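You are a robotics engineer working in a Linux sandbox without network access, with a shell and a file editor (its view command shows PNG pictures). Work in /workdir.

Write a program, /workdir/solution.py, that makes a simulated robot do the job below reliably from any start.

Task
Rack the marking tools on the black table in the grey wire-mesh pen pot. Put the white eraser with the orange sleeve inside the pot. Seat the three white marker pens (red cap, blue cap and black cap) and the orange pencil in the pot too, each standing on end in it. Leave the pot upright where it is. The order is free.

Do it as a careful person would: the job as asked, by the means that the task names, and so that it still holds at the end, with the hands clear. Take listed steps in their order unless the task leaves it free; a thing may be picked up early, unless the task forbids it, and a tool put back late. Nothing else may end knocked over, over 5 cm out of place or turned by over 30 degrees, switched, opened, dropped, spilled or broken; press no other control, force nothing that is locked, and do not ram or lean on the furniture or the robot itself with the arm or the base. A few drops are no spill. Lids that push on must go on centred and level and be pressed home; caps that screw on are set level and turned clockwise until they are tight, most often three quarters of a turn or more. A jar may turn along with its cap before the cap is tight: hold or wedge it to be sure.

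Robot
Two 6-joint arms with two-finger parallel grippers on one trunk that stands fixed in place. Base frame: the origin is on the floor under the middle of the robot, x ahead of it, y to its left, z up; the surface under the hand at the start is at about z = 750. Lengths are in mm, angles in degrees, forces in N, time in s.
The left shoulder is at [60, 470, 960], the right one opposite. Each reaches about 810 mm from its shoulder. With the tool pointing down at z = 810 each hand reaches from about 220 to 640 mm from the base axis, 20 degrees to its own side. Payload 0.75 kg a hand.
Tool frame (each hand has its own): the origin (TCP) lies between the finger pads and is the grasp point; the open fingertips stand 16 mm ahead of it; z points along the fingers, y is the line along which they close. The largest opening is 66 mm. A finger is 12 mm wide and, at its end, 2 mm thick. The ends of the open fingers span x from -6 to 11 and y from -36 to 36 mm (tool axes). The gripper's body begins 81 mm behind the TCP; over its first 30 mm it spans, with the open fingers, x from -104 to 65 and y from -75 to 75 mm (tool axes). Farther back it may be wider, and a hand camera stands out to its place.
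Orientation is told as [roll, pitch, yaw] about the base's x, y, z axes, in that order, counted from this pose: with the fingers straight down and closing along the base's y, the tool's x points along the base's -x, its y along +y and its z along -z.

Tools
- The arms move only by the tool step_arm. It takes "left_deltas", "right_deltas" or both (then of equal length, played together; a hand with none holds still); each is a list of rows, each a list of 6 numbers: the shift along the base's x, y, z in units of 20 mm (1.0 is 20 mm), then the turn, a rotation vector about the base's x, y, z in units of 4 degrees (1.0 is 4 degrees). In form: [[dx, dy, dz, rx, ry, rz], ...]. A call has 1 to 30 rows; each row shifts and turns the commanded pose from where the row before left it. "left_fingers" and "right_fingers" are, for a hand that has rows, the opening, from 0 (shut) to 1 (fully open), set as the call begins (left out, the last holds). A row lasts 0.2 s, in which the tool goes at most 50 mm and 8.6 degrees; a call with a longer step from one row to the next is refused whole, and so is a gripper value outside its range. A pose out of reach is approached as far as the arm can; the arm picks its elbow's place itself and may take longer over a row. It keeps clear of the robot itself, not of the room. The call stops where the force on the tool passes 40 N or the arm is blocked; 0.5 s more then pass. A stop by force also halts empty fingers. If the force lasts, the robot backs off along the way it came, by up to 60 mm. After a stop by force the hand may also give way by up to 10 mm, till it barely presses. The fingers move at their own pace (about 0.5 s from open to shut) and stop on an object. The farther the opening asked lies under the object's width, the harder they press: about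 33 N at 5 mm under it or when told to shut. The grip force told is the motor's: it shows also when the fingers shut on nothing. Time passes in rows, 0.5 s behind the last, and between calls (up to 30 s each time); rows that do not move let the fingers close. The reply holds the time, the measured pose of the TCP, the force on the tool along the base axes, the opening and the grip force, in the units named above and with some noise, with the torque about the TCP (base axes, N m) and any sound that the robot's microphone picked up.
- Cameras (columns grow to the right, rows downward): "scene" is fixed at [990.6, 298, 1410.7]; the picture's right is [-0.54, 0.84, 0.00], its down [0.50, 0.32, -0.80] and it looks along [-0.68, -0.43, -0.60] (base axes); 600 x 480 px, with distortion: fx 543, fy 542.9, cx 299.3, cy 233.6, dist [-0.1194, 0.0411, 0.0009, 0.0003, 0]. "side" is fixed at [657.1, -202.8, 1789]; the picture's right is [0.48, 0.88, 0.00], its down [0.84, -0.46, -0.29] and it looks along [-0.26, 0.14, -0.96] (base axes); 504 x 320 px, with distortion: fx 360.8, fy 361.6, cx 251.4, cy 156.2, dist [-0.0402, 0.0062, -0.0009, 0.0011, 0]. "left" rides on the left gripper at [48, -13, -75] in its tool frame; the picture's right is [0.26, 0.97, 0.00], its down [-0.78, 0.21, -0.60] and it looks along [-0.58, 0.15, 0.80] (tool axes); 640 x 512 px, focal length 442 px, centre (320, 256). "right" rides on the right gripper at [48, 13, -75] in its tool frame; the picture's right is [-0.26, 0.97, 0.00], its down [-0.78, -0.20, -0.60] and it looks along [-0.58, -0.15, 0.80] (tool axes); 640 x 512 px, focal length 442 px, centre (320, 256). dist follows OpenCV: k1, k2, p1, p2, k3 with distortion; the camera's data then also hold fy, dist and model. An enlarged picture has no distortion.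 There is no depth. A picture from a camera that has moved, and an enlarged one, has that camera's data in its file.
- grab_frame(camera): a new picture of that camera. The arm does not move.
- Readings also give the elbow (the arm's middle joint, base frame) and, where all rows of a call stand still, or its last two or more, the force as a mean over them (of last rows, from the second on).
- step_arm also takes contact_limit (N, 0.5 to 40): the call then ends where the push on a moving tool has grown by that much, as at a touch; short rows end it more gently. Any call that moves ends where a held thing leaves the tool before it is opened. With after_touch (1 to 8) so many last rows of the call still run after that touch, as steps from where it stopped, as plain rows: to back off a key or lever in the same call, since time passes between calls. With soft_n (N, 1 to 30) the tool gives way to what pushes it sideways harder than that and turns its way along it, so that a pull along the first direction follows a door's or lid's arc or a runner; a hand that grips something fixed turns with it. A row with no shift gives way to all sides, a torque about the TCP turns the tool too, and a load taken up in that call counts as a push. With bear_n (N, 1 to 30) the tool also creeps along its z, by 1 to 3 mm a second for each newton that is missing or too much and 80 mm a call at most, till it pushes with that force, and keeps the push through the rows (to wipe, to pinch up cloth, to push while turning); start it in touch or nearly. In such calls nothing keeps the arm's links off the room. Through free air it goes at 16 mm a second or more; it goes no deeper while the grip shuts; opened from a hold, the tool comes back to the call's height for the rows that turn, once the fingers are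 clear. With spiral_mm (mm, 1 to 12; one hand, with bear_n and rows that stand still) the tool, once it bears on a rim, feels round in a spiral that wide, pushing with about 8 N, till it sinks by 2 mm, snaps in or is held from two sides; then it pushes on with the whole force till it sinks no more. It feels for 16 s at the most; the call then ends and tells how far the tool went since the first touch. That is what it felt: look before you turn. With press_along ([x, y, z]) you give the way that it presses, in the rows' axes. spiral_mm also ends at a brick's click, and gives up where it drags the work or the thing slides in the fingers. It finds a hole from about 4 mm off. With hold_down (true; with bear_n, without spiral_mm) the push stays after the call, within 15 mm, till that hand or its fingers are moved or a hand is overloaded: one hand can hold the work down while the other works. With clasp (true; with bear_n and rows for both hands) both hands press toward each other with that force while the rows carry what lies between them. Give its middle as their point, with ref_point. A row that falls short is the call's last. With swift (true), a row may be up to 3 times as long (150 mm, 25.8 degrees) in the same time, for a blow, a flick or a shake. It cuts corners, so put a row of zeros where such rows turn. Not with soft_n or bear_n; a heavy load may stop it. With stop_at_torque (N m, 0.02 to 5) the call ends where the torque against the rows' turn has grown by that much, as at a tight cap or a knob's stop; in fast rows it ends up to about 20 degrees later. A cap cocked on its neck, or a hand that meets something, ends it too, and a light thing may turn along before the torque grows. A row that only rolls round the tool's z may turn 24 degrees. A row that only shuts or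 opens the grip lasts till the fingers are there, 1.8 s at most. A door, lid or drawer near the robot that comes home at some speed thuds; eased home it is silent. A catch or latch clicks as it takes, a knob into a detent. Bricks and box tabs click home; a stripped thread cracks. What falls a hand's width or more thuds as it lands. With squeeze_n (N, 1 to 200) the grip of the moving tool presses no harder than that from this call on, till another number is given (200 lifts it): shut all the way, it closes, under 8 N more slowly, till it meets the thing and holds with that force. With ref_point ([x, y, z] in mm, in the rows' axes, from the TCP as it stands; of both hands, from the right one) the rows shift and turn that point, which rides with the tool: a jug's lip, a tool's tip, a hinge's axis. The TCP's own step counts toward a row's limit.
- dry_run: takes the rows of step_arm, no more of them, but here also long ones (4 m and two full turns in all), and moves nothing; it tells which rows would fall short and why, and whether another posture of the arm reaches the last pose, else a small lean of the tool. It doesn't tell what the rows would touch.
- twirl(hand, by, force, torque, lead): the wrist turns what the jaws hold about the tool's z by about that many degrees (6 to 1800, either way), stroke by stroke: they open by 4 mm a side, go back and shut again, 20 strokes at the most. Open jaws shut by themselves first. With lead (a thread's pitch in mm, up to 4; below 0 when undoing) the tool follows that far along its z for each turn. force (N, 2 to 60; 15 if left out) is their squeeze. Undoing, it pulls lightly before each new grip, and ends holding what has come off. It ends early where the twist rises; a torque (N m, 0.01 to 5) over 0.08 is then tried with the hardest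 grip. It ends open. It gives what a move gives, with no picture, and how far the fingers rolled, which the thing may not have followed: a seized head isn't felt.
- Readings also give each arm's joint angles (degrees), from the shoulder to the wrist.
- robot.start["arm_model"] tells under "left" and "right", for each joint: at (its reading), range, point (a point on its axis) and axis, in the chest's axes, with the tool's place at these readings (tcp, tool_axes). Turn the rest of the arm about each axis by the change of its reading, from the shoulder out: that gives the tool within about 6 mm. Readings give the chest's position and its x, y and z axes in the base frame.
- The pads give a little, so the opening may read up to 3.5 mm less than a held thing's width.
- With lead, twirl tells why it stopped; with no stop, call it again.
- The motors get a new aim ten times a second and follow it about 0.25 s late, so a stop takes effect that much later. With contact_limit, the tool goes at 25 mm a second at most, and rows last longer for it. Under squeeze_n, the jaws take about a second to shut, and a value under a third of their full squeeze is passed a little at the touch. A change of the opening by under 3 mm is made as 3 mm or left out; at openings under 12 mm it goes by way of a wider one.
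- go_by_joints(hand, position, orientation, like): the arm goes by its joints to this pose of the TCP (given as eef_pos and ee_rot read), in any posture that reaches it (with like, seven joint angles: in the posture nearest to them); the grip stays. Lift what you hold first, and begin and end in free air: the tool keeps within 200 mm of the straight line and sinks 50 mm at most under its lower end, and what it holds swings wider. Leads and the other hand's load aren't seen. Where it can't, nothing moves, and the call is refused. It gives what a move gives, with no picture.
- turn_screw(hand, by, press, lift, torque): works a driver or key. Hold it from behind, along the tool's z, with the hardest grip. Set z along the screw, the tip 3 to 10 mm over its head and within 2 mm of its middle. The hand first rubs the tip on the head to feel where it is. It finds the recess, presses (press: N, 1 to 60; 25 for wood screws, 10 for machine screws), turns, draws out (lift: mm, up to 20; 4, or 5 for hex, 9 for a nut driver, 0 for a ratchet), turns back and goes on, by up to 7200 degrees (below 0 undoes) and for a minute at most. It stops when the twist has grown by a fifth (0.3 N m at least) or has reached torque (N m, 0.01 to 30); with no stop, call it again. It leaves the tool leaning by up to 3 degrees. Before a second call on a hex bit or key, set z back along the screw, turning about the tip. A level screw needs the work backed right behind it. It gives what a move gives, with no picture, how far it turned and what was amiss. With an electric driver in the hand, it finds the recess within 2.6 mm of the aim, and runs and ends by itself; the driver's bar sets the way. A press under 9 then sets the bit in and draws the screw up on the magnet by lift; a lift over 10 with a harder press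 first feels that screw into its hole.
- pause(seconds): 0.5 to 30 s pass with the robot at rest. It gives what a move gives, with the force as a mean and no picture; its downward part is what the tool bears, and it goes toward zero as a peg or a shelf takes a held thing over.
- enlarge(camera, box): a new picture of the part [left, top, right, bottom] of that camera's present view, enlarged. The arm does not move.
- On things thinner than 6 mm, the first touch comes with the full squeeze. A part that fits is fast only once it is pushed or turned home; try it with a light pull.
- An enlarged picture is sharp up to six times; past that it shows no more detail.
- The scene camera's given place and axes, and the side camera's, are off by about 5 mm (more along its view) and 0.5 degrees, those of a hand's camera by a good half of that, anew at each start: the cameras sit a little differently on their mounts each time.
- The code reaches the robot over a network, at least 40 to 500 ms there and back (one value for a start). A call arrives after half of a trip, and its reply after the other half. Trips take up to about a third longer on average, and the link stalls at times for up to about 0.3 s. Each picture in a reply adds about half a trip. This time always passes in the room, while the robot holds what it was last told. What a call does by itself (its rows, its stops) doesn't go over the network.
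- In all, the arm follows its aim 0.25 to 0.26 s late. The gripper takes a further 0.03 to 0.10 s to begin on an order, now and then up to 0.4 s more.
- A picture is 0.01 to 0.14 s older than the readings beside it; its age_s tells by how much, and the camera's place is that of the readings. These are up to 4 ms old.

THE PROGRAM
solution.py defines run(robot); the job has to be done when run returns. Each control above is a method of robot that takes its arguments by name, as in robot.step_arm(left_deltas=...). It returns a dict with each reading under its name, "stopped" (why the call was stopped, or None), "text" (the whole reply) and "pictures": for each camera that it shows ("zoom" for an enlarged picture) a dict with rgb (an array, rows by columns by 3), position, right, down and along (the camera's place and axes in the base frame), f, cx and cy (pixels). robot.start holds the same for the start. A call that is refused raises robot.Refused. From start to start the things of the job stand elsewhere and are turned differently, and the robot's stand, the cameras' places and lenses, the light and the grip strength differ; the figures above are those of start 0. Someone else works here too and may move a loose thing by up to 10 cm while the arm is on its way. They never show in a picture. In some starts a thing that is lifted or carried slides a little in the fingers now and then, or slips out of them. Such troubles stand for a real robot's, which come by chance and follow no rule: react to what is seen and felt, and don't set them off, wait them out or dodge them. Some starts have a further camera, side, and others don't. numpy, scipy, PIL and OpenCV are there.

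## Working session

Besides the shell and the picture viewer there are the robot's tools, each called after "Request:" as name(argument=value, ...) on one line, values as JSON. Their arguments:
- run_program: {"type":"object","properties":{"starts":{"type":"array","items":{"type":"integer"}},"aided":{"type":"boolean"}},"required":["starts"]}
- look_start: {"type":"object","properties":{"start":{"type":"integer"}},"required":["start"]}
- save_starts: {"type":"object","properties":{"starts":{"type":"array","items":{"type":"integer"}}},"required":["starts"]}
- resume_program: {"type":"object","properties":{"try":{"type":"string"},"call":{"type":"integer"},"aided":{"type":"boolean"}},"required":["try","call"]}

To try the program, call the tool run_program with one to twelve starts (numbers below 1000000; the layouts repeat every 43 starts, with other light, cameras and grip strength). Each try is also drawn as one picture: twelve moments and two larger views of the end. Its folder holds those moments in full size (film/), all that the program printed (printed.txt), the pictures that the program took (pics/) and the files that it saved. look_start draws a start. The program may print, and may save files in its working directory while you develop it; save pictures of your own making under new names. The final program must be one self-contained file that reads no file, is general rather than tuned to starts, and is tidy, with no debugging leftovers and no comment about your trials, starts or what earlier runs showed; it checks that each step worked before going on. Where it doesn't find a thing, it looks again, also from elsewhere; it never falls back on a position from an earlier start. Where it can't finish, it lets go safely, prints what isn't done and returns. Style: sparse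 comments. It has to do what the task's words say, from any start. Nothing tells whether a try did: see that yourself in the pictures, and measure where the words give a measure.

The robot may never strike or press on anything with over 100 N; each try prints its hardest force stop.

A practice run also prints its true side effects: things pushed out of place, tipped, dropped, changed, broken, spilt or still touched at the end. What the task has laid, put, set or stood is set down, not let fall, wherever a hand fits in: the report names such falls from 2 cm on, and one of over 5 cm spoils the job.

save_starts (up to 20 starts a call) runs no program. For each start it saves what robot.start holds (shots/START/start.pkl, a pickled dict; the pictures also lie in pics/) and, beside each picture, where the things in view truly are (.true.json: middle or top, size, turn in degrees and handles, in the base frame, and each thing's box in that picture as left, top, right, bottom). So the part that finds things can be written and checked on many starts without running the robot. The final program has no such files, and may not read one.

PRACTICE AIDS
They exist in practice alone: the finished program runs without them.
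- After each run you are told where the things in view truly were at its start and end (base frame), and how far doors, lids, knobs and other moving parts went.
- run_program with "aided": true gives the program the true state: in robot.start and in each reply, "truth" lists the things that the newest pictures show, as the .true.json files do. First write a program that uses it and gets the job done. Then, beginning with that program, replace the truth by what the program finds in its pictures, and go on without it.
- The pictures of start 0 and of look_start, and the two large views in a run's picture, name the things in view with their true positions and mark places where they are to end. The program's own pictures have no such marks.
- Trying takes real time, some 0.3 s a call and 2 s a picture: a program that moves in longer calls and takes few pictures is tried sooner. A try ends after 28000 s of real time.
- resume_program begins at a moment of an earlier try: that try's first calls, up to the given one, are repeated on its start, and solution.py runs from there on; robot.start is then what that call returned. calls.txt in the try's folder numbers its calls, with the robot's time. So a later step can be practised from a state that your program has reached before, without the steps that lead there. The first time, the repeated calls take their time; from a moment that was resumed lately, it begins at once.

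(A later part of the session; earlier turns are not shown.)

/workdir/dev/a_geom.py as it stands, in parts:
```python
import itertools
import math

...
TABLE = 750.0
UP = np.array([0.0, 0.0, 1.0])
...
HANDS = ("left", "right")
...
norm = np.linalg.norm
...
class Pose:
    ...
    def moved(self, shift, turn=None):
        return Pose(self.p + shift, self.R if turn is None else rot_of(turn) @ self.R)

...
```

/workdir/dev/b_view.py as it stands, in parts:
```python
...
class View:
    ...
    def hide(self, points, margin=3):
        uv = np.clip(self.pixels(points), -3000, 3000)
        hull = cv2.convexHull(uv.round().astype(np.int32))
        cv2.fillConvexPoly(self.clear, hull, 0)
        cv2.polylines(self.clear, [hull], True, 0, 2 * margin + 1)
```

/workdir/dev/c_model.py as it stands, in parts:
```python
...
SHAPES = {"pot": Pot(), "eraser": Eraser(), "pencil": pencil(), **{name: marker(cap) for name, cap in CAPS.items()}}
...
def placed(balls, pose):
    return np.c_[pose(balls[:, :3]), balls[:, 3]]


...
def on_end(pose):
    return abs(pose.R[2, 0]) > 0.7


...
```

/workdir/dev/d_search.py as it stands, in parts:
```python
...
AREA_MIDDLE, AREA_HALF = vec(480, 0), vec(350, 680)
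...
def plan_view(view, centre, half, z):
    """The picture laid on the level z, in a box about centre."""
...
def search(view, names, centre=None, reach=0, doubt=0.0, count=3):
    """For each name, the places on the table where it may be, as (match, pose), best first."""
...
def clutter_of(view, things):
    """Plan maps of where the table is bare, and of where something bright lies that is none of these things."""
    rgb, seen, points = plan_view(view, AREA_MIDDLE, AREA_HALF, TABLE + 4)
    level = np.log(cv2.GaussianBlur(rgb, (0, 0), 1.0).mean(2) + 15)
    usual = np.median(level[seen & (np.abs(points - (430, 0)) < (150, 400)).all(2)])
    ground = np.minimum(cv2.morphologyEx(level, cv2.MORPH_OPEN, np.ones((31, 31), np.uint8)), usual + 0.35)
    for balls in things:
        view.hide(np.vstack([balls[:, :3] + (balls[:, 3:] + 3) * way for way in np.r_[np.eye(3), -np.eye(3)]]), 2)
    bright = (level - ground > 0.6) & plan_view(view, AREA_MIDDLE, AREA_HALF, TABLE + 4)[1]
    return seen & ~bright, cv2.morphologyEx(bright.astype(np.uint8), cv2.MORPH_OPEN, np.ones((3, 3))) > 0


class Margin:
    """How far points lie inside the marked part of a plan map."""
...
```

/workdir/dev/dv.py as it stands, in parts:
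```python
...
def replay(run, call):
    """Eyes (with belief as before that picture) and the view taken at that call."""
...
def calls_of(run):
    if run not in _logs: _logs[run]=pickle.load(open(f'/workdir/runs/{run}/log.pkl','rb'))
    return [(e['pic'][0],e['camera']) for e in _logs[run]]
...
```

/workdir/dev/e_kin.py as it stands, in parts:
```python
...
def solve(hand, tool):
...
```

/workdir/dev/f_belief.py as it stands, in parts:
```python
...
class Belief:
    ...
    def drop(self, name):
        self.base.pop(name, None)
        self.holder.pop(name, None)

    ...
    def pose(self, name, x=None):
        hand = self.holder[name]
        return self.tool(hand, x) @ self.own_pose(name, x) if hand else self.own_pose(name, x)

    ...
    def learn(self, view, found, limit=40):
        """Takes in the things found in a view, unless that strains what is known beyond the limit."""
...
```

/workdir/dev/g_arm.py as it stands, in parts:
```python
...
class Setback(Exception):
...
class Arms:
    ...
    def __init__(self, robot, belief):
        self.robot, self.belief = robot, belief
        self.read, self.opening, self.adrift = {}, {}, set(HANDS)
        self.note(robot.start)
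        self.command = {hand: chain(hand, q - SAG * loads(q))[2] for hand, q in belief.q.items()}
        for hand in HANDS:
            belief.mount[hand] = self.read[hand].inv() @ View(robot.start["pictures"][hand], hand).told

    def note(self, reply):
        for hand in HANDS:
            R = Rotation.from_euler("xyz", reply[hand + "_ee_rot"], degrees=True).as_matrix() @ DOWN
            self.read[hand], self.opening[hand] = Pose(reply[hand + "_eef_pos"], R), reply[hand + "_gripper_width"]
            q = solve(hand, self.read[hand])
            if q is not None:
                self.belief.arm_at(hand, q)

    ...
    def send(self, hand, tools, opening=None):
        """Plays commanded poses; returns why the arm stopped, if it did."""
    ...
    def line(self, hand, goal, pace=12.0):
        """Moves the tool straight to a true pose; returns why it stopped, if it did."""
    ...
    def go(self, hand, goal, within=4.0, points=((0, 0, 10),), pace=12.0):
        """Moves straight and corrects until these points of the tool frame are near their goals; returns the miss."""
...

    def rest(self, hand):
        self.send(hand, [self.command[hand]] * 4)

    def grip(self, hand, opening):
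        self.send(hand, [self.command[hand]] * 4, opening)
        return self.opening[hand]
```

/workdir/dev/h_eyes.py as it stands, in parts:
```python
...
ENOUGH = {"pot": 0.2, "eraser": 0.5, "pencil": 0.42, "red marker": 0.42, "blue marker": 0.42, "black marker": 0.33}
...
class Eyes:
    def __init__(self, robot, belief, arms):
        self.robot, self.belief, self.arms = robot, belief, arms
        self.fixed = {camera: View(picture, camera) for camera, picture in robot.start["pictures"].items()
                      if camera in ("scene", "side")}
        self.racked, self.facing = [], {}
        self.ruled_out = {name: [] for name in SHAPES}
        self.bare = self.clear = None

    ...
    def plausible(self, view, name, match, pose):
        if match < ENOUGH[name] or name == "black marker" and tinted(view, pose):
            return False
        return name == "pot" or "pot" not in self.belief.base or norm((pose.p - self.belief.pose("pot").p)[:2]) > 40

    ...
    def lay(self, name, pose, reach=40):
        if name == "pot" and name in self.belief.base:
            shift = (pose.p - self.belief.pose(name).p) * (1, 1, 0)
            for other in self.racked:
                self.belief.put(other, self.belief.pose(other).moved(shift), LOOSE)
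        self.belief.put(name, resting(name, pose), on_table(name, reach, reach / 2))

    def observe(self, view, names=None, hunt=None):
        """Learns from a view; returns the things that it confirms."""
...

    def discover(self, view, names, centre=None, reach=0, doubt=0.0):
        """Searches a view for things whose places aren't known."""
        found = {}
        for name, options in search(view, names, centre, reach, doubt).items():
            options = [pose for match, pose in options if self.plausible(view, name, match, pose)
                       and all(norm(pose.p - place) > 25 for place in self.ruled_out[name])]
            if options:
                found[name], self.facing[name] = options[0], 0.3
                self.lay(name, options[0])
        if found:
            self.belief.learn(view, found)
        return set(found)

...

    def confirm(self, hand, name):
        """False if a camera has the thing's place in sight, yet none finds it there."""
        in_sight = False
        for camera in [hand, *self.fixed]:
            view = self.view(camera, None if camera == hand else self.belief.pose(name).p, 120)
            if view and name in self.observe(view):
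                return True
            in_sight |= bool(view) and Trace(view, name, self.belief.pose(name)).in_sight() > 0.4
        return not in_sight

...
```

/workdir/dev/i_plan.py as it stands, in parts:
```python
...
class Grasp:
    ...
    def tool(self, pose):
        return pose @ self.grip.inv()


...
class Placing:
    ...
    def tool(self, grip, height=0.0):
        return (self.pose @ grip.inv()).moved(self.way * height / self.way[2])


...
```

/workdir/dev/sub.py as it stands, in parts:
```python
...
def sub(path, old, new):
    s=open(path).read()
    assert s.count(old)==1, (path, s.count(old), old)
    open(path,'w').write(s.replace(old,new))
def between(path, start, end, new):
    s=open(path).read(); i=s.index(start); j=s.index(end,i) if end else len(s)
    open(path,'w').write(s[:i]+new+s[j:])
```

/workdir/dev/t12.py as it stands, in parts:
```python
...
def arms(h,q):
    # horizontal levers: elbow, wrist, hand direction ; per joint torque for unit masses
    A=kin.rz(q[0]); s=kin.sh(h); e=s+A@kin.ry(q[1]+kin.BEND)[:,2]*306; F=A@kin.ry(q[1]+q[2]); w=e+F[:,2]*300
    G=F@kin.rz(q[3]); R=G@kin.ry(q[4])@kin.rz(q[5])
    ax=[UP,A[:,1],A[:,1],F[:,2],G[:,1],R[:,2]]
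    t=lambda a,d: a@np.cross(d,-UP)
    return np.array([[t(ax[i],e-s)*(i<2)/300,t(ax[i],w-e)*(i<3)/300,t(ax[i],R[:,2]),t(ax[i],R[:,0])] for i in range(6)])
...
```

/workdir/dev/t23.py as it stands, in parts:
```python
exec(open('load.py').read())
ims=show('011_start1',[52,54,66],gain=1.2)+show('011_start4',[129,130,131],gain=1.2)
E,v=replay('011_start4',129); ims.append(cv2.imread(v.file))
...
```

```bash
cd /workdir/dev && cat j_job.py z_debug.py brief.sh dv.py
```

```text
# ---------------------------------------------------------------- the job

ORDER = ["eraser", "red marker", "blue marker", "black marker", "pencil"]
ATTEMPTS = 14
FALLBACKS = {"pot": ("pot", "stand", "lay"), "stand": ("stand", "lay"), "lay": ("lay", "stand")}


def differs(a, b, shift, degrees):
    d = a.minus(b)
    return norm(d[:3]) > shift or norm(d[3:]) > rad(degrees)


class Job:
    def __init__(self, robot):
        self.robot, self.belief = robot, Belief()
        self.arms = Arms(robot, self.belief)
        self.eyes = Eyes(robot, self.belief, self.arms)
        self.racked, self.unconfirmed, self.last_held = self.eyes.racked, set(), {}
        self.calibrated, self.exit, self.goal = set(), {}, {}
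        self.failed, self.bumps = ({name: [] for name in TOOLS} for _ in range(2))
        self.relays, self.attempts = dict.fromkeys(TOOLS, 0), dict.fromkeys(TOOLS, 0)

    def held(self, hand):
        return next((name for name, holder in self.belief.holder.items() if holder == hand), None)

    def slipped(self, hand, name):
        return self.arms.opening[hand] < 0.45 * grip_width(name, self.belief.own_pose(name))

    def planner(self, name):
        return Planner(self.eyes, name, self.bumps[name])

    def travel(self, hand, goal, opening=None):
        if goal is None:
            raise Setback(f"the {hand} arm can't get there")
        arms, name = self.arms, self.held(hand)
        carried = placed(SHAPES[name].balls, self.belief.own_pose(name)) if name else None
        for slowness in (1, 1.5, 2.5, 4):
            lift = route(self.belief, hand, goal, Room(self.belief, [name]), carried)
            stopped = arms.swing(hand, goal, lift, slowness, opening)
            if not stopped or "force" not in stopped:
                break
        if stopped:
            raise Setback(f"the {hand} arm stopped: {stopped}")
        if hand in arms.adrift:
            self.attempt(arms.jump, hand, solve(hand, arms.command[hand]))

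    def park(self, *hands):
        for hand in hands:
            if np.abs(self.belief.q[hand] - PARKED[hand]).max() > rad(6):
                self.travel(hand, PARKED[hand])

    def look_at(self, hand, target, azimuth, tilt, distance, **wishes):
        q = viewpoint(self.belief, hand, target, azimuth, rad(tilt), distance, **wishes)
        self.travel(hand, q, FULL_OPENING)

    def use(self, hand):
        """Clears the other arm away; the first time, looks from several sides to learn how this one truly stands."""
        belief = self.belief
        self.park(*(other for other in HANDS if other != hand))
        if hand in self.calibrated or "pot" not in belief.base:
            return
        handy = SHOULDER[hand] + vec(330, -200 * SIDE[hand], 0)
        near = sorted((name for name in belief.base if name not in self.racked), key=lambda name: norm(belief.pose(name).p - handy))
        target = np.mean([belief.pose(name).p for name in near[:2] + ["pot"]], 0)
        outward = heading(target - SHOULDER[hand])
        for turn, tilt, distance, rolled in ((0, 10, 380, False), (60, 20, 300, False), (-60, 20, 300, False),
                                             (-50, 40, 330, True), (50, 40, 330, True)):
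            q = viewpoint(belief, hand, target, outward + rad(turn), rad(tilt), distance, rolled)
            if q is not None:
                self.travel(hand, q)
                self.eyes.observe(self.eyes.view(hand))
        self.calibrated.add(hand)

    def missing(self):
        return [name for name in SHAPES if name not in self.belief.base]

    def survey(self):
        self.park(*HANDS)
        view = self.eyes.view("scene")
        if self.belief.base:
            self.eyes.observe(view)
        if self.missing():
            self.eyes.discover(view, self.missing())
        self.eyes.map_table(view)

    def sweep(self, name):
        """Searches the table closer up: with the fixed cameras, then with those of the empty hands."""
        belief, eyes = self.belief, self.eyes
        spots = [vec(x, y, TABLE) for y in (0, 230, -230, 440, -440) for x in (330, 520, 700)]
        for camera in sorted(eyes.fixed, reverse=True):
            for spot in spots:
                view = name not in belief.base and eyes.view(camera, spot, 190)
                if view:
                    eyes.discover(view, self.missing(), spot, 130, 2)
        for spot in sorted(spots, key=lambda spot: spot[1] < 0):
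            hand = "left" if spot[1] >= 0 else "right"
            if name not in belief.base and not self.held(hand):
                self.use(hand)
                self.look_at(hand, spot, heading(spot - SHOULDER[hand]), 10, 380)
                eyes.discover(eyes.view(hand), self.missing(), spot, 220, 4)

    def find(self, name):
        """Looks for a thing on the table and, if it has been carried, in the pot."""
        belief = self.belief
        self.survey()
        last = self.last_held.get(name)
        if name not in belief.base and last:
            hand = min(HANDS, key=lambda side: norm(SHOULDER[side] - belief.pose("pot").p))
            self.use(hand)
            self.rack(hand, name, last)
        if name not in belief.base:
            self.sweep(name)
        if name not in belief.base and last and inside(name, last, belief.pose("pot").p, 6):
            belief.put(name, last, LOOSE)
            self.racked.append(name)
            self.unconfirmed.add(name)
        if name not in belief.base:
            self.eyes.ruled_out[name].clear()
            for other in TOOLS if name == "pot" else [name]:
                self.attempts[other] += ATTEMPTS // 4
            raise Setback(f"the {name} can't be found")

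    def approach(self, name):
        """Chooses a hand and a grasp, and makes sure from above where the thing is."""
        belief, eyes = self.belief, self.eyes
        for _ in range(3):
            planned = belief.pose(name)
            hand, grasp = self.planner(name).grasp(HANDS, self.failed[name], self.relays[name])
            self.use(hand)
            azimuth = heading(-grasp.tool(planned).R[:, 0])
            for turn, distance in ((0, 240), (60, 320)):
                pose = belief.pose(name)
                self.look_at(hand, pose.p, azimuth + rad(turn), 10, distance, watched=pose(SHAPES[name].balls[::2, :3]))
                if name in eyes.observe(eyes.view(hand), hunt=name):
                    break
            else:
                eyes.ruled_out[name].append(belief.pose(name).p)
                belief.drop(name)
                raise Setback(f"the {name} isn't where it was")
            if not differs(belief.pose(name), planned, 7, 6):
                return hand, grasp
        raise Setback(f"the {name} keeps moving")

    def pick(self, hand, grasp):
        belief, arms, name = self.belief, self.arms, grasp.name
        planned = belief.pose(name)

        def tool(height):
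            return grasp.tool(belief.pose(name)).moved(height * UP)

        self.travel(hand, belief.joints(hand, tool(60)), grasp.opening)
        self.exit[hand] = tool(60)
        self.failed[name].append(tool(0))
        for height, within in ((60, 6), (18, 2.5)):
            arms.go(hand, tool(height), within)
            if not self.eyes.confirm(hand, name) or differs(belief.pose(name), planned, 10, 10):
                self.failed[name].pop()
                raise Setback(f"the {name} isn't where it was")
        arms.go(hand, tool(10), 2.0, pace=5)
        arms.line(hand, tool(0 if on_end(planned) else -4), 3)
        if belief.tool(hand).p[2] > tool(3.5).p[2]:
            arms.line(hand, tool(0 if on_end(planned) else -2), 2)
        if belief.tool(hand).p[2] > tool(5).p[2]:
            raise Setback(f"the fingers don't get down beside the {name}")
        if not -5 < arms.grip(hand, 0) - grasp.width < 5:
            arms.grip(hand, max(grasp.opening, arms.opening[hand] + 8))
            raise Setback(f"the fingers missed the {name}")
        belief.put(name, squared(name, grasp.grip), HELD, hand)
        self.goal[name] = grasp.goal
        self.failed[name].pop()
        arms.go(hand, belief.tool(hand).moved(20 * UP), 20, pace=5)
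        self.leave(hand)

    def leave(self, hand):
        """Goes back up the way the hand came down."""
        if hand in self.exit:
            self.arms.go(hand, self.exit[hand], 15, pace=8)
            del self.exit[hand]

    def inspect(self, hand, name):
        """Looks at the held thing and its surroundings from all cameras; returns what they confirm."""
        belief = self.belief
        if self.slipped(hand, name):
            raise Setback(f"the {name} has slipped out")
        about = belief.pose(name).p
        if norm((about - belief.pose("pot").p)[:2]) < 100:
            about = (about + belief.pose("pot").p + 50 * UP) / 2
        return self.eyes.check_grip(self.eyes.views(hand, about, 140), name)

    def choose_placing(self, hand, name):
        planner, options = self.planner(name), []
        for goal in FALLBACKS[self.goal[name]]:
            if goal != "stand" or name == "eraser":
                options.append(planner.placing(hand, self.belief.own_pose(name), goal))
                if options[-1].cost < 9 + self.attempts[name]:
                    break
        best = min(options, key=lambda placing: placing.cost)
        if best.pose is None:
            raise Setback(f"there is no place for the {name}")
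        return best

    def deliver(self, hand, name):
        """Takes a held thing to the pot, or to a place on the table from which it is better taken."""
        belief = self.belief
        self.inspect(hand, name)
        for _ in range(4):
            placing, grip, pot = self.choose_placing(hand, name), belief.own_pose(name), belief.pose("pot").p
            top = 60 if placing.goal != "pot" else 120 if name == "eraser" else 150
            self.travel(hand, belief.joints(hand, placing.tool(grip, top)))
            if "pot" not in self.inspect(hand, name) and placing.goal == "pot":
                self.hunt_pot()
            shift = (belief.pose("pot").p - pot) * (1, 1, 0)
            if norm(shift) < 6 and not differs(belief.own_pose(name), grip, 6, 7):
                placing.pose = placing.pose.moved(shift * (placing.goal == "pot"))
                return self.lower(hand, name, placing, top)
        raise Setback(f"the {name} doesn't keep still in the fingers")

    def hunt_pot(self):
        for camera in self.eyes.fixed:
            view = self.eyes.view(camera, self.belief.pose("pot").p + 50 * UP, 220)
            if view and self.eyes.observe(view, ["pot"], "pot"):
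                return
        self.park(*HANDS)
        if not self.eyes.observe(self.eyes.view("scene"), ["pot"], "pot"):
            self.eyes.discover(self.eyes.view("scene"), ["pot"])
        raise Setback("the pot wasn't to be seen under the hand")

    def lower(self, hand, name, placing, top):
        belief, arms = self.belief, self.arms

        def tool(height):
            return placing.tool(belief.own_pose(name), height)

        self.exit[hand] = tool(top)
        for height in [h for h in (top - 8, 112, 80, 45, 12) if h < top - 5]:
            foot = foot_of(name, belief.own_pose(name))[0]
            if arms.go(hand, tool(height), 2.0, (foot, PINCH), 8) > 6:
                self.bumps[name].append((*(belief.tool(hand)(foot) - 5 * UP), 5))
                raise Setback(f"something is in the way of the {name}")
            if height in (112, 45) and placing.goal == "pot":
                belief.loosen(name, HELD / 9)
                if name not in self.eyes.observe(self.eyes.view(hand)):
                    self.inspect(hand, name)
        arms.go(hand, tool(-1.5), 20, pace=3)
        pose = self.last_held[name] = belief.pose(name)
        arms.grip(hand, max(grip_width(name, belief.own_pose(name)) + (5 if name == "eraser" else 8), 15))
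        if placing.goal == "pot":
            belief.put(name, pose, LOOSE)
            belief.loosen("pot", on_table("pot", 1.5, 0))
        else:
            self.eyes.lay(name, pose, 4)
            self.relays[name] += placing.goal == "lay"
        arms.go(hand, belief.tool(hand).moved(placing.way * 25), 20, pace=4)
        self.leave(hand)
        if placing.goal == "pot":
            self.rack(hand, name, pose)

    def rack(self, hand, name, pose):
        """Looks into the pot, notes how everything in it stands, and counts this thing as racked if it is there."""
        belief, eyes, seen = self.belief, self.eyes, set()
        belief.put(name, pose, LOOSE)
        self.racked.append(name)
        try:
            for turn in (0, 70, -70):
                middle = belief.pose("pot").p + 70 * UP
                self.look_at(hand, middle, heading(middle - SHOULDER[hand]) + rad(turn), 15, 260)
                views = eyes.views(hand, middle, 100)
                for view in views:
                    eyes.observe(view, ["pot"])
                seen |= {other for other in self.racked if other not in seen and eyes.check_racked(views, other, other == name)}
                self.unconfirmed -= seen
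                if name in seen:
                    break
        finally:
            if name not in seen:
                belief.drop(self.racked.pop())

    def recover(self):
        """Brings the hands back into free air and notes what has been lost."""
        for hand in HANDS:
            self.arms.rest(hand)
            name = self.held(hand)
            if name and self.slipped(hand, name):
                self.last_held[name] = self.belief.pose(name)
                self.belief.drop(name)
            self.leave(hand)

    def let_go(self, hand, name):
        """Lays down a thing that can't be racked."""
        self.goal[name] = "lay"
        for _ in range(2):
            if self.held(hand) and not self.attempt(self.deliver, hand, name):
                self.attempt(self.recover)
        if self.held(hand):
            tool = self.exit[hand] = self.belief.tool(hand)
            lowest = placed(np.vstack([finger_points(20), placed(SHAPES[name].balls, self.belief.own_pose(name))]), tool)
            self.attempt(self.arms.go, hand, tool.moved(UP * (TABLE - (lowest[:, 2] - lowest[:, 3]).min())), 20)
            self.arms.grip(hand, self.arms.opening[hand] + 10)
            self.belief.drop(name)
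            self.leave(hand)

    def advance(self, name):
        """One pick and one placing that bring a thing nearer to the pot."""
        for needed in ("pot", name):
            if needed not in self.belief.base:
                self.find(needed)
        if name not in self.racked:
            if not self.belief.holder[name]:
                self.pick(*self.approach(name))
            self.deliver(self.belief.holder[name], name)

    def begin(self):
        for hand in HANDS:
            self.attempt(self.arms.jump, hand, PARKED[hand])
        self.survey()
        if "side" in self.eyes.fixed:
            self.eyes.observe(self.eyes.view("side"), [name for name in TOOLS if name in self.belief.base])

    def take_stock(self):
        """With the hands clear, makes sure that nothing counted as racked lies on the table."""
        self.park(*HANDS)
        for name in self.eyes.strays(self.eyes.view("scene")):
            self.racked.remove(name)
            self.belief.drop(name)

    def attempt(self, step, *arguments):
        try:
            step(*arguments)
        except (Setback, self.robot.Refused) as trouble:
            print(trouble)
            return False
        return True

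    def run(self):
        self.attempt(self.begin)
        for _ in range(2):
            for name in ORDER:
                while name not in self.racked and self.attempts[name] < ATTEMPTS:
                    self.attempts[name] += 1
                    if not self.attempt(self.advance, name):
                        self.attempt(self.recover)
                if self.belief.holder.get(name):
                    self.attempt(self.let_go, self.belief.holder[name], name)
            self.attempt(self.take_stock)
            if len(self.racked) == len(TOOLS):
                break
        for name in ORDER:
            if name not in self.racked:
                print(f"Not done: the {name} isn't in the pot.")
            elif name in self.unconfirmed:
                print(f"The {name} was let go in the pot, but couldn't be seen there.")


def run(robot):
    Job(robot).run()


import pickle, copy, time, traceback
np.set_printoptions(precision=1, suppress=True, linewidth=220, legacy='1.25')
KIND = {'pot': 'pen pot', 'eraser': 'eraser', 'pencil': 'orange pencil'}
class Spy:
    def __init__(s, robot):
        s.robot, s.start, s.Refused = robot, robot.start, robot.Refused
        s.n, s.t, s.truth, s.pic, s.log, s.npic = 0, 0, robot.start.get('truth', []), None, [], 0
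    def __getattr__(s, name):
        def call(**k):
            o = getattr(s.robot, name)(**k); s.n += 1; s.t = o.get('t', s.t); s.truth = o.get('truth', s.truth)
            if o.get('pictures'):
                (c, p), = list(o['pictures'].items())[:1]; s.npic += 1; s.pic = (s.n, c, {a: b for a, b in p.items() if a != 'rgb'})
            if o.get('stopped'): print(f'[{s.n}] STOP', o['stopped'])
            extra = [l for l in o['text'].split('\n') if any(w in l.lower() for w in ('sound', 'thud', 'click', 'heard', 'slid', 'left the'))]
            if extra: print(f'[{s.n}] TEXT', extra)
            if 'left_eef_pos' in o: s.last = o
            return o
        return call
def true_of(spy, name, pose):
    c = [t for t in spy.truth if t['name'] == KIND.get(name, 'marker pen')]
    mid = pose.p + (49 * UP if name == 'pot' else 0)
    return min(c, key=lambda t: norm(t['centre'] - mid)) if c else None
def tell(spy, belief, name, P=None):
    P = P or belief.pose(name); t = true_of(spy, name, P)
    if t is None: return f'{name[:3]}@{P.p.round()}' + (f' lean {math.degrees(math.acos(min(1, abs(P.R[2, 0])))):.0f}' if abs(P.R[2, 0]) > .1 else '')
    e = P.p + (49 * UP if name == 'pot' else 0) - t['centre']
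    s = f'{name[:3]}{e}'
    if name != 'pot' and (t.get('tilt') or abs(P.R[2, 0]) > .1):
        a = P.R[:, 0] * np.sign(P.R[2, 0]); s += f' az{math.degrees(heading(a)):.0f} el{math.degrees(math.asin(min(1, a[2]))):.0f} (T yaw{t.get("yaw"):.0f} tilt{t.get("tilt")} z{t.get("foot_top_z")[0]:.0f})'
    return s
def plain(o):
    if isinstance(o, Pose): return ('pose', o.p.copy(), o.R.copy())
    if isinstance(o, dict): return {k: plain(v) for k, v in o.items()}
    return copy.deepcopy(o)
def run(robot):
    spy = Spy(robot); job = Job(spy); B = job.belief; G = globals()
    def hook(obj, name, after=None, before=None):
        f = obj[name] if isinstance(obj, dict) else getattr(obj, name)
        def g(*a, **k):
            if before: before(*a, **k)
            r = f(*a, **k)
            if after: after(r, *a, **k)
            return r
        if isinstance(obj, dict): obj[name] = g
        else: setattr(obj, name, g)
    def snap(r, camera, *a, **k):
        if r is not None:
            r.call = spy.pic[0]
            spy.log.append(dict(pic=spy.pic, npic=spy.npic, camera=camera, belief=plain({k: getattr(B, k) for k in ('x', 'P', 'base', 'holder', 'q', 'mount')}),
                                opening=dict(job.arms.opening), truth=spy.truth, racked=list(job.racked), facing=dict(job.eyes.facing)))
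    hook(job.eyes, 'view', snap)
    def seen(r, view, *a, **k):
        print(f'[{view.call}] t={spy.t:.0f} {view.camera}:', '; '.join(tell(spy, B, n) + f' m{Trace(view, n, B.pose(n)).match():.2f}' for n in sorted(r)))
    hook(job.eyes, 'observe', seen); hook(job.eyes, 'discover', seen)
    def pursued(r, views, name, guesses, *a, **k):
        print(f'[{views[0].call}] pursue n={len(guesses)} score {r[0]:.2f}', tell(spy, B, name, r[1]), 'moved', (r[1].p - guesses[0].p), f'{math.degrees(norm(turn_between(r[1].R[:, 0], guesses[0].R[:, 0]))):.0f}deg',
              ' '.join(f'{v.camera[:2]}:{Trace(v, name, r[1]).match():.2f}/{Trace(v, name, r[1]).in_sight():.1f}' for v in views))
    hook(G, 'pursue', pursued)
    hook(job.arms, 'go', lambda r, hand, goal, *a, **k: print(f'[{spy.n}] go {goal.p.round()} miss {r:.1f} off {B.tool(hand).p - goal.p} w {job.arms.opening[hand]} F {spy.last.get(hand + "_ft_force")}'))
    hook(job.arms, 'grip', lambda r, hand, w: print(f'[{spy.n}] grip {w:.0f} -> {r} tool {B.tool(hand).p} lowest {placed(finger_points(r), B.tool(hand))[:, 2].min():.1f}'))
    hook(job, 'travel', lambda r, hand, goal, *a, **k: print(f'[{spy.n}] travel {hand} {np.degrees(goal).round()} err {np.degrees(np.abs(B.q[hand] - goal)).max():.1f}'))
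    hook(job, 'advance', before=lambda name, *a: print('=====', name))
    hook(job, 'recover', before=lambda: print('!!!!! RECOVER', spy.n))
    def grasped(r, self, *a):
        hand, g = r; T = g.tool(B.pose(g.name))
        print(f'plan {hand} cost {self.cost:.1f} {g.goal} slant {math.degrees(slant_of(g.name, g.grip)):.0f} tool {T.p.round()} az {math.degrees(heading(-T.R[:, 0])):.0f} cpu {time.process_time() - t0:.0f}')
    hook(Planner, 'grasp', grasped)
    def lowering(hand, name, P, top):
        f, t = ends(name, P.pose); o = B.pose('pot').p + 4 * UP if P.goal == 'pot' else 0
        print(f'lower {P.goal} cost {P.cost:.1f} foot {f - o} top {t - o} az {math.degrees(heading(P.tool(B.own_pose(name)).R[:, 2])):.0f}')
    hook(job, 'lower', before=lowering)
    def reviewed(r, hand, *a):
        tp = true_of(spy, 'pot', B.pose('pot'))
        for t in spy.truth if tp else ():
            d = np.array(t['centre'], float) - tp['centre']
            if norm(d[:2]) < 60: print('   TRUE', t['name'], d if t is not tp else t['centre'], 'yaw', t['yaw'], 'tilt', t['tilt'], t['foot_top_z'])
    hook(job, 'rack', reviewed); hook(job.eyes, 'strays', lambda r, v: print('strays', r))
    moves = []
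    hook(job.arms, 'send', lambda r, hand, tools, *a, **k: moves.append((spy.n, hand, [solve(hand, t) for t in tools], B.q[hand].copy(), r, job.held(hand), spy.last.get(hand + '_ft_force'))))
    hook(job.arms, 'jump', lambda r, hand, q: (moves.append((spy.n, hand, [q], B.q[hand].copy(), 'jump', None, None)), print(f'[{spy.n}] jump', hand)))
    hook(job.eyes, 'lay', lambda r, name, pose, *a: print('lay', name, pose.p))
    if 'extra' in G: extra(job, spy, hook)
    t0 = time.process_time()
    try: job.run()
    except Exception: print(traceback.format_exc())
    print('cpu', round(time.process_time() - t0), 'calls', spy.n, 'pictures', len(spy.log), 'attempts', job.attempts)
    for h in HANDS: k = B.x[B.slot[h]]; print(h, np.degrees(k[:6]), k[6:9], k[15:18], 'sd', np.sqrt(np.diag(B.P))[B.slot[h]][15:18])
    for c in job.eyes.fixed: k = B.x[B.slot[c]]; print(c, k[:3], np.degrees(k[3:]))
    pickle.dump(spy.log, open('log.pkl', 'wb')); pickle.dump(moves, open('moves.pkl', 'wb'))
#!/bin/bash
# brief.sh run : key events only
grep -vE '^\[[0-9]+\] (t=|go |travel|pursue)|^lay |^   TRUE|^(left|right|scene|side) ' /workdir/runs/$1/printed.txt | cut -c1-${2:-150}
import pickle, json, glob, os, sys, time
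np.set_printoptions(precision=1, suppress=True, linewidth=200)
def truth_things(tr, view=None):
    out=[]
    for t in tr:
        n={'pen pot':'pot','eraser':'eraser','orange pencil':'pencil','marker pen':'marker'}.get(t['name'])
        if n: out.append((n,t))
    return out
def start_truth(i):
    s=pickle.load(open(f'/workdir/shots/{i}/start.pkl','rb'))
    v=View(s['pictures']['scene'],'scene'); res={}
    for n,t in truth_things(json.load(open(f'/workdir/shots/{i}/pics/000_scene.true.json'))['things']):
        x,y,_=t['centre']; yaw=rad(t['yaw'])
        if n=='marker':
            P=lying('red marker',x,y,yaw); P=P.moved(P.R[:,1]*-0.0)
            c=np.median(sample(v.rgb,v.pixels(P([[a,b,0] for a in range(30,60,4) for b in (-3,0,3)]))),0)
            res.setdefault('m',[]).append((c,P))
        else: res[n]=lying(n,x,y,yaw)
    m=res.pop('m'); m.sort(key=lambda a:a[0][0]-a[0][2])
    for n,(c,P) in zip(['blue marker','black marker','red marker'],m): res[n]=P
    return s,res
def draw(view, items, gain=1.0):
    im=np.clip(view.rgb[...,::-1]*gain,0,255).astype(np.uint8).copy()
    im[view.clear<0.5]=im[view.clear<0.5]//2+np.array([40,0,0],np.uint8)
    for it in items:
        name,pose=it[:2]; col=it[2] if len(it)>2 else (0,255,0)
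        t=Trace(view,name,pose)
        for u in t.uv[t.weight>0]:
            if np.all(np.abs(u)<3000): cv2.circle(im,(int(round(u[0]*4)),int(round(u[1]*4))),4,col,-1,cv2.LINE_AA,2)
    return im
from mont import mont
def tool_pose(o,h): return Pose(o[h+'_eef_pos'], Rotation.from_euler('xyz',o[h+'_ee_rot'],degrees=True).as_matrix()@DOWN)
def deg6(d): return np.r_[d[:3],np.degrees(d[3:])]
def unplain(o):
    if isinstance(o,tuple) and o and o[0]=='pose': return Pose(o[1],o[2])
    if isinstance(o,dict): return {k:unplain(v) for k,v in o.items()}
    return o
class Dummy: pass
_logs={}
def replay(run, call):
    """Eyes (with belief as before that picture) and the view taken at that call."""
    d=f'/workdir/runs/{run}'
    if run not in _logs: _logs[run]=pickle.load(open(d+'/log.pkl','rb'))
    e=[e for e in _logs[run] if e['pic'][0]==call][0]
    files=sorted((f for f in glob.glob(d+'/pics/*.png') if not os.path.basename(f).startswith('000_')),key=lambda f:int(os.path.basename(f).split('_')[0]))
    pic=dict(e['pic'][2]); pic['rgb']=cv2.imread(files[e['npic']-1])[...,::-1]
    B=Belief()
    for k,v in unplain(e['belief']).items(): setattr(B,k,copy.deepcopy(v))
    E=Eyes.__new__(Eyes); E.belief=B; E.arms=Dummy(); E.arms.opening=e['opening']; E.racked=list(e['racked']); E.facing=dict(e['facing']); E.ruled_out={n:[] for n in SHAPES}; E.fixed={}
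    v=View(pic,e['camera']); v.file=files[e['npic']-1]; v.truth=e['truth']; v.call=call
    if e['camera'] in HANDS: hide_fingers(v,v.told@B.mount[e['camera']].inv(),e['opening'][e['camera']])
    E.furnish(v)
    return E,v
import copy
def calls_of(run):
    if run not in _logs: _logs[run]=pickle.load(open(f'/workdir/runs/{run}/log.pkl','rb'))
    return [(e['pic'][0],e['camera']) for e in _logs[run]]
def show(run, calls, cols=3, w=520, gain=1.0):
    ims=[]
    for c in calls:
        E,v=replay(run,c); im=draw(v,[(n,E.belief.pose(n)) for n in E.belief.base],gain); im=cv2.resize(im,(640,512)); cv2.putText(im,f'{run[4:]} {c} {v.camera}',(4,20),0,0.7,(0,255,255),2); ims.append(im)
    return ims
```

```bash
cd /workdir/dev && cat sub.py load.py t10.py && python3 - <<'E'
from sub import *
# touch-down
sub('g_arm.py', "self.read, self.opening, self.adrift = {}, {}, set(HANDS)", "self.read, self.opening, self.borne, self.adrift = {}, {}, {}, set(HANDS)")
sub('g_arm.py', """            q = solve(hand, self.read[hand])
""", """            self.borne[hand] = reply[hand + "_ft_force"][2]
            q = solve(hand, self.read[hand])
""")
between('g_arm.py', "    def rest(self, hand):", "        return self.opening[hand]", '''    def touch_down(self, hand, goal):
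        """Sinks the last millimetres in small steps, until the table bears the fingers; returns the height over the goal."""
        self.line(hand, goal.moved(3.5 * UP), 3)
        touch = max(10, self.borne[hand] + 3.5)
        for _ in range(6):
            height = self.belief.tool(hand).p[2] - goal.p[2]
            if height < -2 or self.borne[hand] > touch or self.line(hand, goal.moved((height - 2) * UP), 3):
                break
        return self.belief.tool(hand).p[2] - goal.p[2]

    def rest(self, hand):
        self.send(hand, [self.command[hand]] * 4)

    def grip(self, hand, opening):
        """A stop by force halts the fingers too, so the order is then given again."""
        for _ in range(3):
            if not self.send(hand, [self.command[hand]] * 4, opening):
                break
''')
E
tail -22 g_arm.py
```

```text
import os; os.chdir('/workdir/dev')
def sub(path, old, new):
    s=open(path).read()
    assert s.count(old)==1, (path, s.count(old), old)
    open(path,'w').write(s.replace(old,new))
def between(path, start, end, new):
    s=open(path).read(); i=s.index(start); j=s.index(end,i) if end else len(s)
    open(path,'w').write(s[:i]+new+s[j:])
import glob as _g
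for _f in sorted(_g.glob('/workdir/dev/[a-k]_*.py'))+['/workdir/dev/dv.py']: exec(compile(open(_f).read(),_f,'exec'))
cv2.setNumThreads(1)
exec(open('load.py').read())
cv2.setNumThreads(1)
cam=sys.argv[1]
for i in range(30):
    s,tr=start_truth(i); v=View(s['pictures'][cam],cam); t0=time.time()
    r=search(v,list(SHAPES)); line=f'{i:2d} {time.time()-t0:.0f}s'
    for n in SHAPES:
        near=lambda P: norm(P.p-tr[n].p)<(35 if n=='pot' or P.R[:,0]@tr[n].R[:,0]>0 else 70) and (n=='pot' or abs(P.R[:,0]@tr[n].R[:,0])>.95)
        good=[(m,P) for m,P in r[n] if near(P)]; bad=[m for m,P in r[n] if not near(P)]
        g=good[0][0] if good else 0;b=max(bad+[0]); line+=f' | {n[:5]} {g:.2f} {b:.2f}'+('!' if g<b+.1 else ' ')
        if n in('pencil','black marker'): line+=f'{right_way_round(v,n,good[0][1])*np.sign(good[0][1].R[:,0]@tr[n].R[:,0]):5.1f}' if good else '     '
    print(line)
                break
        return miss

    def touch_down(self, hand, goal):
        """Sinks the last millimetres in small steps, until the table bears the fingers; returns the height over the goal."""
        self.line(hand, goal.moved(3.5 * UP), 3)
        touch = max(10, self.borne[hand] + 3.5)
        for _ in range(6):
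            height = self.belief.tool(hand).p[2] - goal.p[2]
            if height < -2 or self.borne[hand] > touch or self.line(hand, goal.moved((height - 2) * UP), 3):
                break
        return self.belief.tool(hand).p[2] - goal.p[2]

    def rest(self, hand):
        self.send(hand, [self.command[hand]] * 4)

    def grip(self, hand, opening):
        """A stop by force halts the fingers too, so the order is then given again."""
        for _ in range(3):
            if not self.send(hand, [self.command[hand]] * 4, opening):
                break
        return self.opening[hand]
```

```bash
cd /workdir/dev && echo >> g_arm.py && tail -c 100 g_arm.py | od -c | tail -3; python3 - <<'E'
from sub import *
between('j_job.py', "        arms.line(hand, tool(0 if on_end(planned) else -4), 3)", "        if not -5 < arms.grip", '''        if on_end(planned):
            arms.go(hand, tool(0), 2.5, pace=3)
        else:
            arms.touch_down(hand, tool(0))
        if belief.tool(hand).p[2] > tool(5).p[2]:
            raise Setback(f"the fingers don't get down beside the {name}")
''')
sub('a_geom.py', "import itertools\n", "import copy\nimport itertools\n")
sub('b_view.py', '''        cv2.polylines(self.clear, [hull], True, 0, 2 * margin + 1)
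''', '''        cv2.polylines(self.clear, [hull], True, 0, 2 * margin + 1)

    def without(self, things):
        """The same view with these things, each a set of balls, blanked out."""
        view = copy.copy(self)
        view.clear = self.clear.copy()
        for balls in things:
            view.hide(np.vstack([balls[:, :3] + (balls[:, 3:] + 3) * way for way in np.r_[np.eye(3), -np.eye(3)]]), 2)
        return view
''')
between('d_search.py', "    for balls in things:\n", "    return seen & ~bright", '''    bright = (level - ground > 0.6) & plan_view(view.without(things), AREA_MIDDLE, AREA_HALF, TABLE + 4)[1]
''')
between('h_eyes.py', "    def discover(self", "    def confirm(self", '''    def shapes(self, names):
        return [placed(SHAPES[name].balls, self.belief.pose(name)) for name in names]

    def candidates(self, view, names, *area):
        """For each name, the places where the view shows such a thing, apart from the things already known."""
        known = [name for name in self.belief.base if name != "pot" or self.racked]
        view = view.without(self.shapes(known))
        return {name: [(match, pose) for match, pose in options if self.plausible(view, name, match, pose)
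                       and all(norm(pose.p - place) > 25 for place in self.ruled_out[name])]
                for name, options in search(view, names, *area).items()}

    def discover(self, view, names, *area):
        """Searches a view for things whose places aren't known; the eraser last, as the pencil's orange is like its own."""
        found = {}
        for group in ([name for name in names if name != "eraser"], [name for name in names if name == "eraser"]):
            for name, options in self.candidates(view, group, *area).items():
                if options:
                    found[name], self.facing[name] = options[0][1], 0.3
                    self.lay(name, found[name])
                    self.verified.discard(name)
        if found:
            self.belief.learn(view, found)
        return set(found)

    def strays(self, view):
        """The things counted as racked that this view shows on the table."""
        return [name for name, options in self.candidates(view, self.racked).items()
                if options and options[0][0] > ENOUGH[name] + 0.1]

    def lose(self, name):
        """Forgets a thing's place, and shuns it if the thing was never seen there from near."""
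        if name not in self.verified:
            self.ruled_out[name].append(self.belief.pose(name).p)
        self.belief.drop(name)

    def map_table(self, view):
        bare, littered = clutter_of(view, self.shapes(self.belief.base))
        self.bare, self.clear = Margin(bare), Margin(~littered)

''')
sub('h_eyes.py', "self.racked, self.facing = [], {}", "self.racked, self.facing, self.verified = [], {}, set()")
sub('j_job.py', '''                if name in eyes.observe(eyes.view(hand), hunt=name):
                    break
            else:
                eyes.ruled_out[name].append(belief.pose(name).p)
                belief.drop(name)
''', '''                if name in eyes.observe(eyes.view(hand), hunt=name):
                    eyes.verified.add(name)
                    break
            else:
                eyes.lose(name)
''')
sub('dv.py', "E.fixed={}", "E.fixed={}; E.verified=set()")
E
cat > t26.py <<'E'
exec(open('load.py').read())
run='011_start1'
print(calls_of(run)[10:45])
for c in (52,):
    E,v=replay(run,c); B=E.belief
    print(c, v.camera, B.pose('eraser').p, on_end(B.pose('eraser')), [ (t['centre'],t['yaw'],t['tilt']) for t in v.truth if t['name']=='eraser'])
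E
python3 t26.py; grep -n "^\[\(4[0-9]\|5[0-9]\|6[0-9]\)\]\|^lay\|^plan\|^lower" /workdir/runs/011_start1/printed.txt | head -70 | cut -c1-220
```

```text
0000120   s   e   l   f   .   o   p   e   n   i   n   g   [   h   a   n
0000140   d   ]  \n  \n
0000144
[(33, 'right'), (34, 'scene'), (35, 'side'), (38, 'right'), (39, 'scene'), (40, 'side'), (52, 'left'), (54, 'left'), (57, 'left'), (60, 'left'), (64, 'left'), (66, 'left'), (68, 'left'), (73, 'scene'), (75, 'left'), (76, 'scene'), (77, 'side'), (79, 'left'), (80, 'scene'), (81, 'side'), (84, 'left'), (85, 'scene'), (86, 'side'), (87, 'side'), (88, 'side'), (89, 'side'), (90, 'side'), (91, 'side'), (92, 'side'), (93, 'side'), (94, 'side'), (95, 'side'), (96, 'side'), (97, 'side'), (98, 'side')]
52 left [481.5 -29.6 781. ] True [([485.0, -32.0, 781.0], 105.0, 90)]
3:lay eraser [ 549.2 -113.   756. ]
4:lay pencil [249.  -15.7 753.6]
5:lay red marker [556.7 197.8 759. ]
6:lay blue marker [388.5 285.2 759. ]
7:lay black marker [ 350.1 -212.6  759. ]
8:lay pot [445.6 109.2 750. ]
12:plan right cost 3.2 stand slant 48 tool [ 549. -139.  767.] az 82 cpu 19
42:[40] t=112 side: era[-2.5  2.1 -0.7] az90 el89 (T yaw-50 tilt90 z815) m0.63; pot[-2.5  1.7 -0.2] m0.40; red[-2.9  2.4  0.1] m0.94
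43:lower stand cost 3.1 foot [480. -30. 750.] top [480. -30. 812.] az 15
44:[41] go [467. -34. 861.] miss 0.9 off [-0.3  0.6  0.8] w 20.7 F [1.4, 3.8, 5.3]
45:[42] go [467. -34. 854.] miss 1.2 off [ 0.8 -0.8  0.1] w 20.7 F [0.8, 2.8, 4.5]
46:[44] go [467. -34. 821.] miss 1.0 off [0.6 0.4 0.2] w 20.7 F [-6.7, -10.6, 4.6]
47:[45] go [467. -34. 808.] miss 2.3 off [1.2 0.4 3.1] w 20.7 F [-7.4, -10.4, 5.9]
48:[46] grip 28 -> 27.9 tool [468.  -31.9 810.6] lowest 797.5
49:lay eraser [481.5 -29.6 782.7]
50:[47] go [468. -32. 836.] miss 5.2 off [-1.7 -3.  -6.2] w 27.9 F [2.6, 2.7, -8.9]
51:[48] go [467. -34. 869.] miss 2.0 off [-1.1  0.6 -2.5] w 27.9 F [-0.2, -2.3, -9.2]
53:plan left cost 3.9 pot slant -31 tool [480. -24. 818.] az -75 cpu 28
54:[50] travel right [ -8. -26. 111.   0.  95.  -8.] err 0.2
55:[51] travel left [-39. -12. 114.   0.  68.   0.] err 0.2
56:lay eraser [530.3 -59.3 756.4]
57:[52] t=143 left: era[ 30.9 -47.8 -25. ] az-56 el0 (T yaw105 tilt90 z750) m0.67; pot[-2.  -0.8 -0.3] m0.51; red[-2.5 -0.   0.1] m0.92
58:[53] travel left [-65.  18.  97.  24.  65. -97.] err 0.5
59:[54] t=149 left: blu[-3.2 -0.2  0.1] m0.56; pot[-2.3 -0.8 -0.3] m0.54; red[-2.8 -0.   0. ] m0.75
60:[56] travel left [-14.  16.  99. -20.  65.  92.] err 0.3
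61:[57] t=158 left: bla[-2.8  1.8 -0.1] m0.64; blu[-3.   0.   0.1] m0.73; pot[-2.3 -0.5 -0.2] m0.59; red[-2.8  0.3  0. ] m0.88
62:[59] travel left [-14.   8. 105. -42.  63. -89.] err 0.2
63:[60] t=169 left: blu[-2.4  0.6  0.1] m0.73; pen[-2.   1.8  0.6] m0.78; pot[-1.8 -0.2 -0.2] m0.46
64:[63] travel left [-65.   8. 104.  46.  64.  83.] err 0.5
65:[64] t=185 left: blu[-2.1  0.6  0.1] m0.79; pen[-1.7  1.8  0.6] m0.85; pot[-1.7 -0.1 -0.3] m0.54; red[-2.1  0.5  0. ] m0.95
66:[65] travel left [-43.  47.  57. -14.  55.  37.] err 0.3
67:[66] t=193 left: 
68:[67] travel left [-67.  40.  60.  24.  65. -60.] err 0.6
69:[68] t=198 left: pot[-1.6 -0.  -0.3] m0.51
322:plan left cost 0.1 lay slant -102 tool [564. 201. 767.] az 12 cpu 109
344:lower lay cost 0.1 foot [570.  277.5 759. ] top [570.  142.5 759. ] az -90
350:lay red marker [569.5 210.2 759.6]
354:plan left cost 0.1 pot slant 50 tool [569. 269. 767.] az -90 cpu 111
375:lower pot cost 0.0 foot [ 17.5 -15.    0.4] top [ 17.5 -15.  135.4] az -106
404:plan left cost 0.0 pot slant 50 tool [429. 332. 767.] az -128 cpu 119
425:lower pot cost 0.0 foot [20.   7.5  0.4] top [ 20.    7.5 135.4] az -106
456:plan right cost 0.4 pot slant 50 tool [ 412. -205.  767.] az -179 cpu 125
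478:lower pot cost 0.1 foot [-17.5 -12.5   0.3] top [-17.5 -12.5 135.3] az 30
504:plan left cost 0.4 pot slant 43 tool [269.  34. 767.] az -109 cpu 131
526:lower pot cost 0.3 foot [-2.5 15.   0.3] top [ -2.5  32.8 127.1] az -91
```

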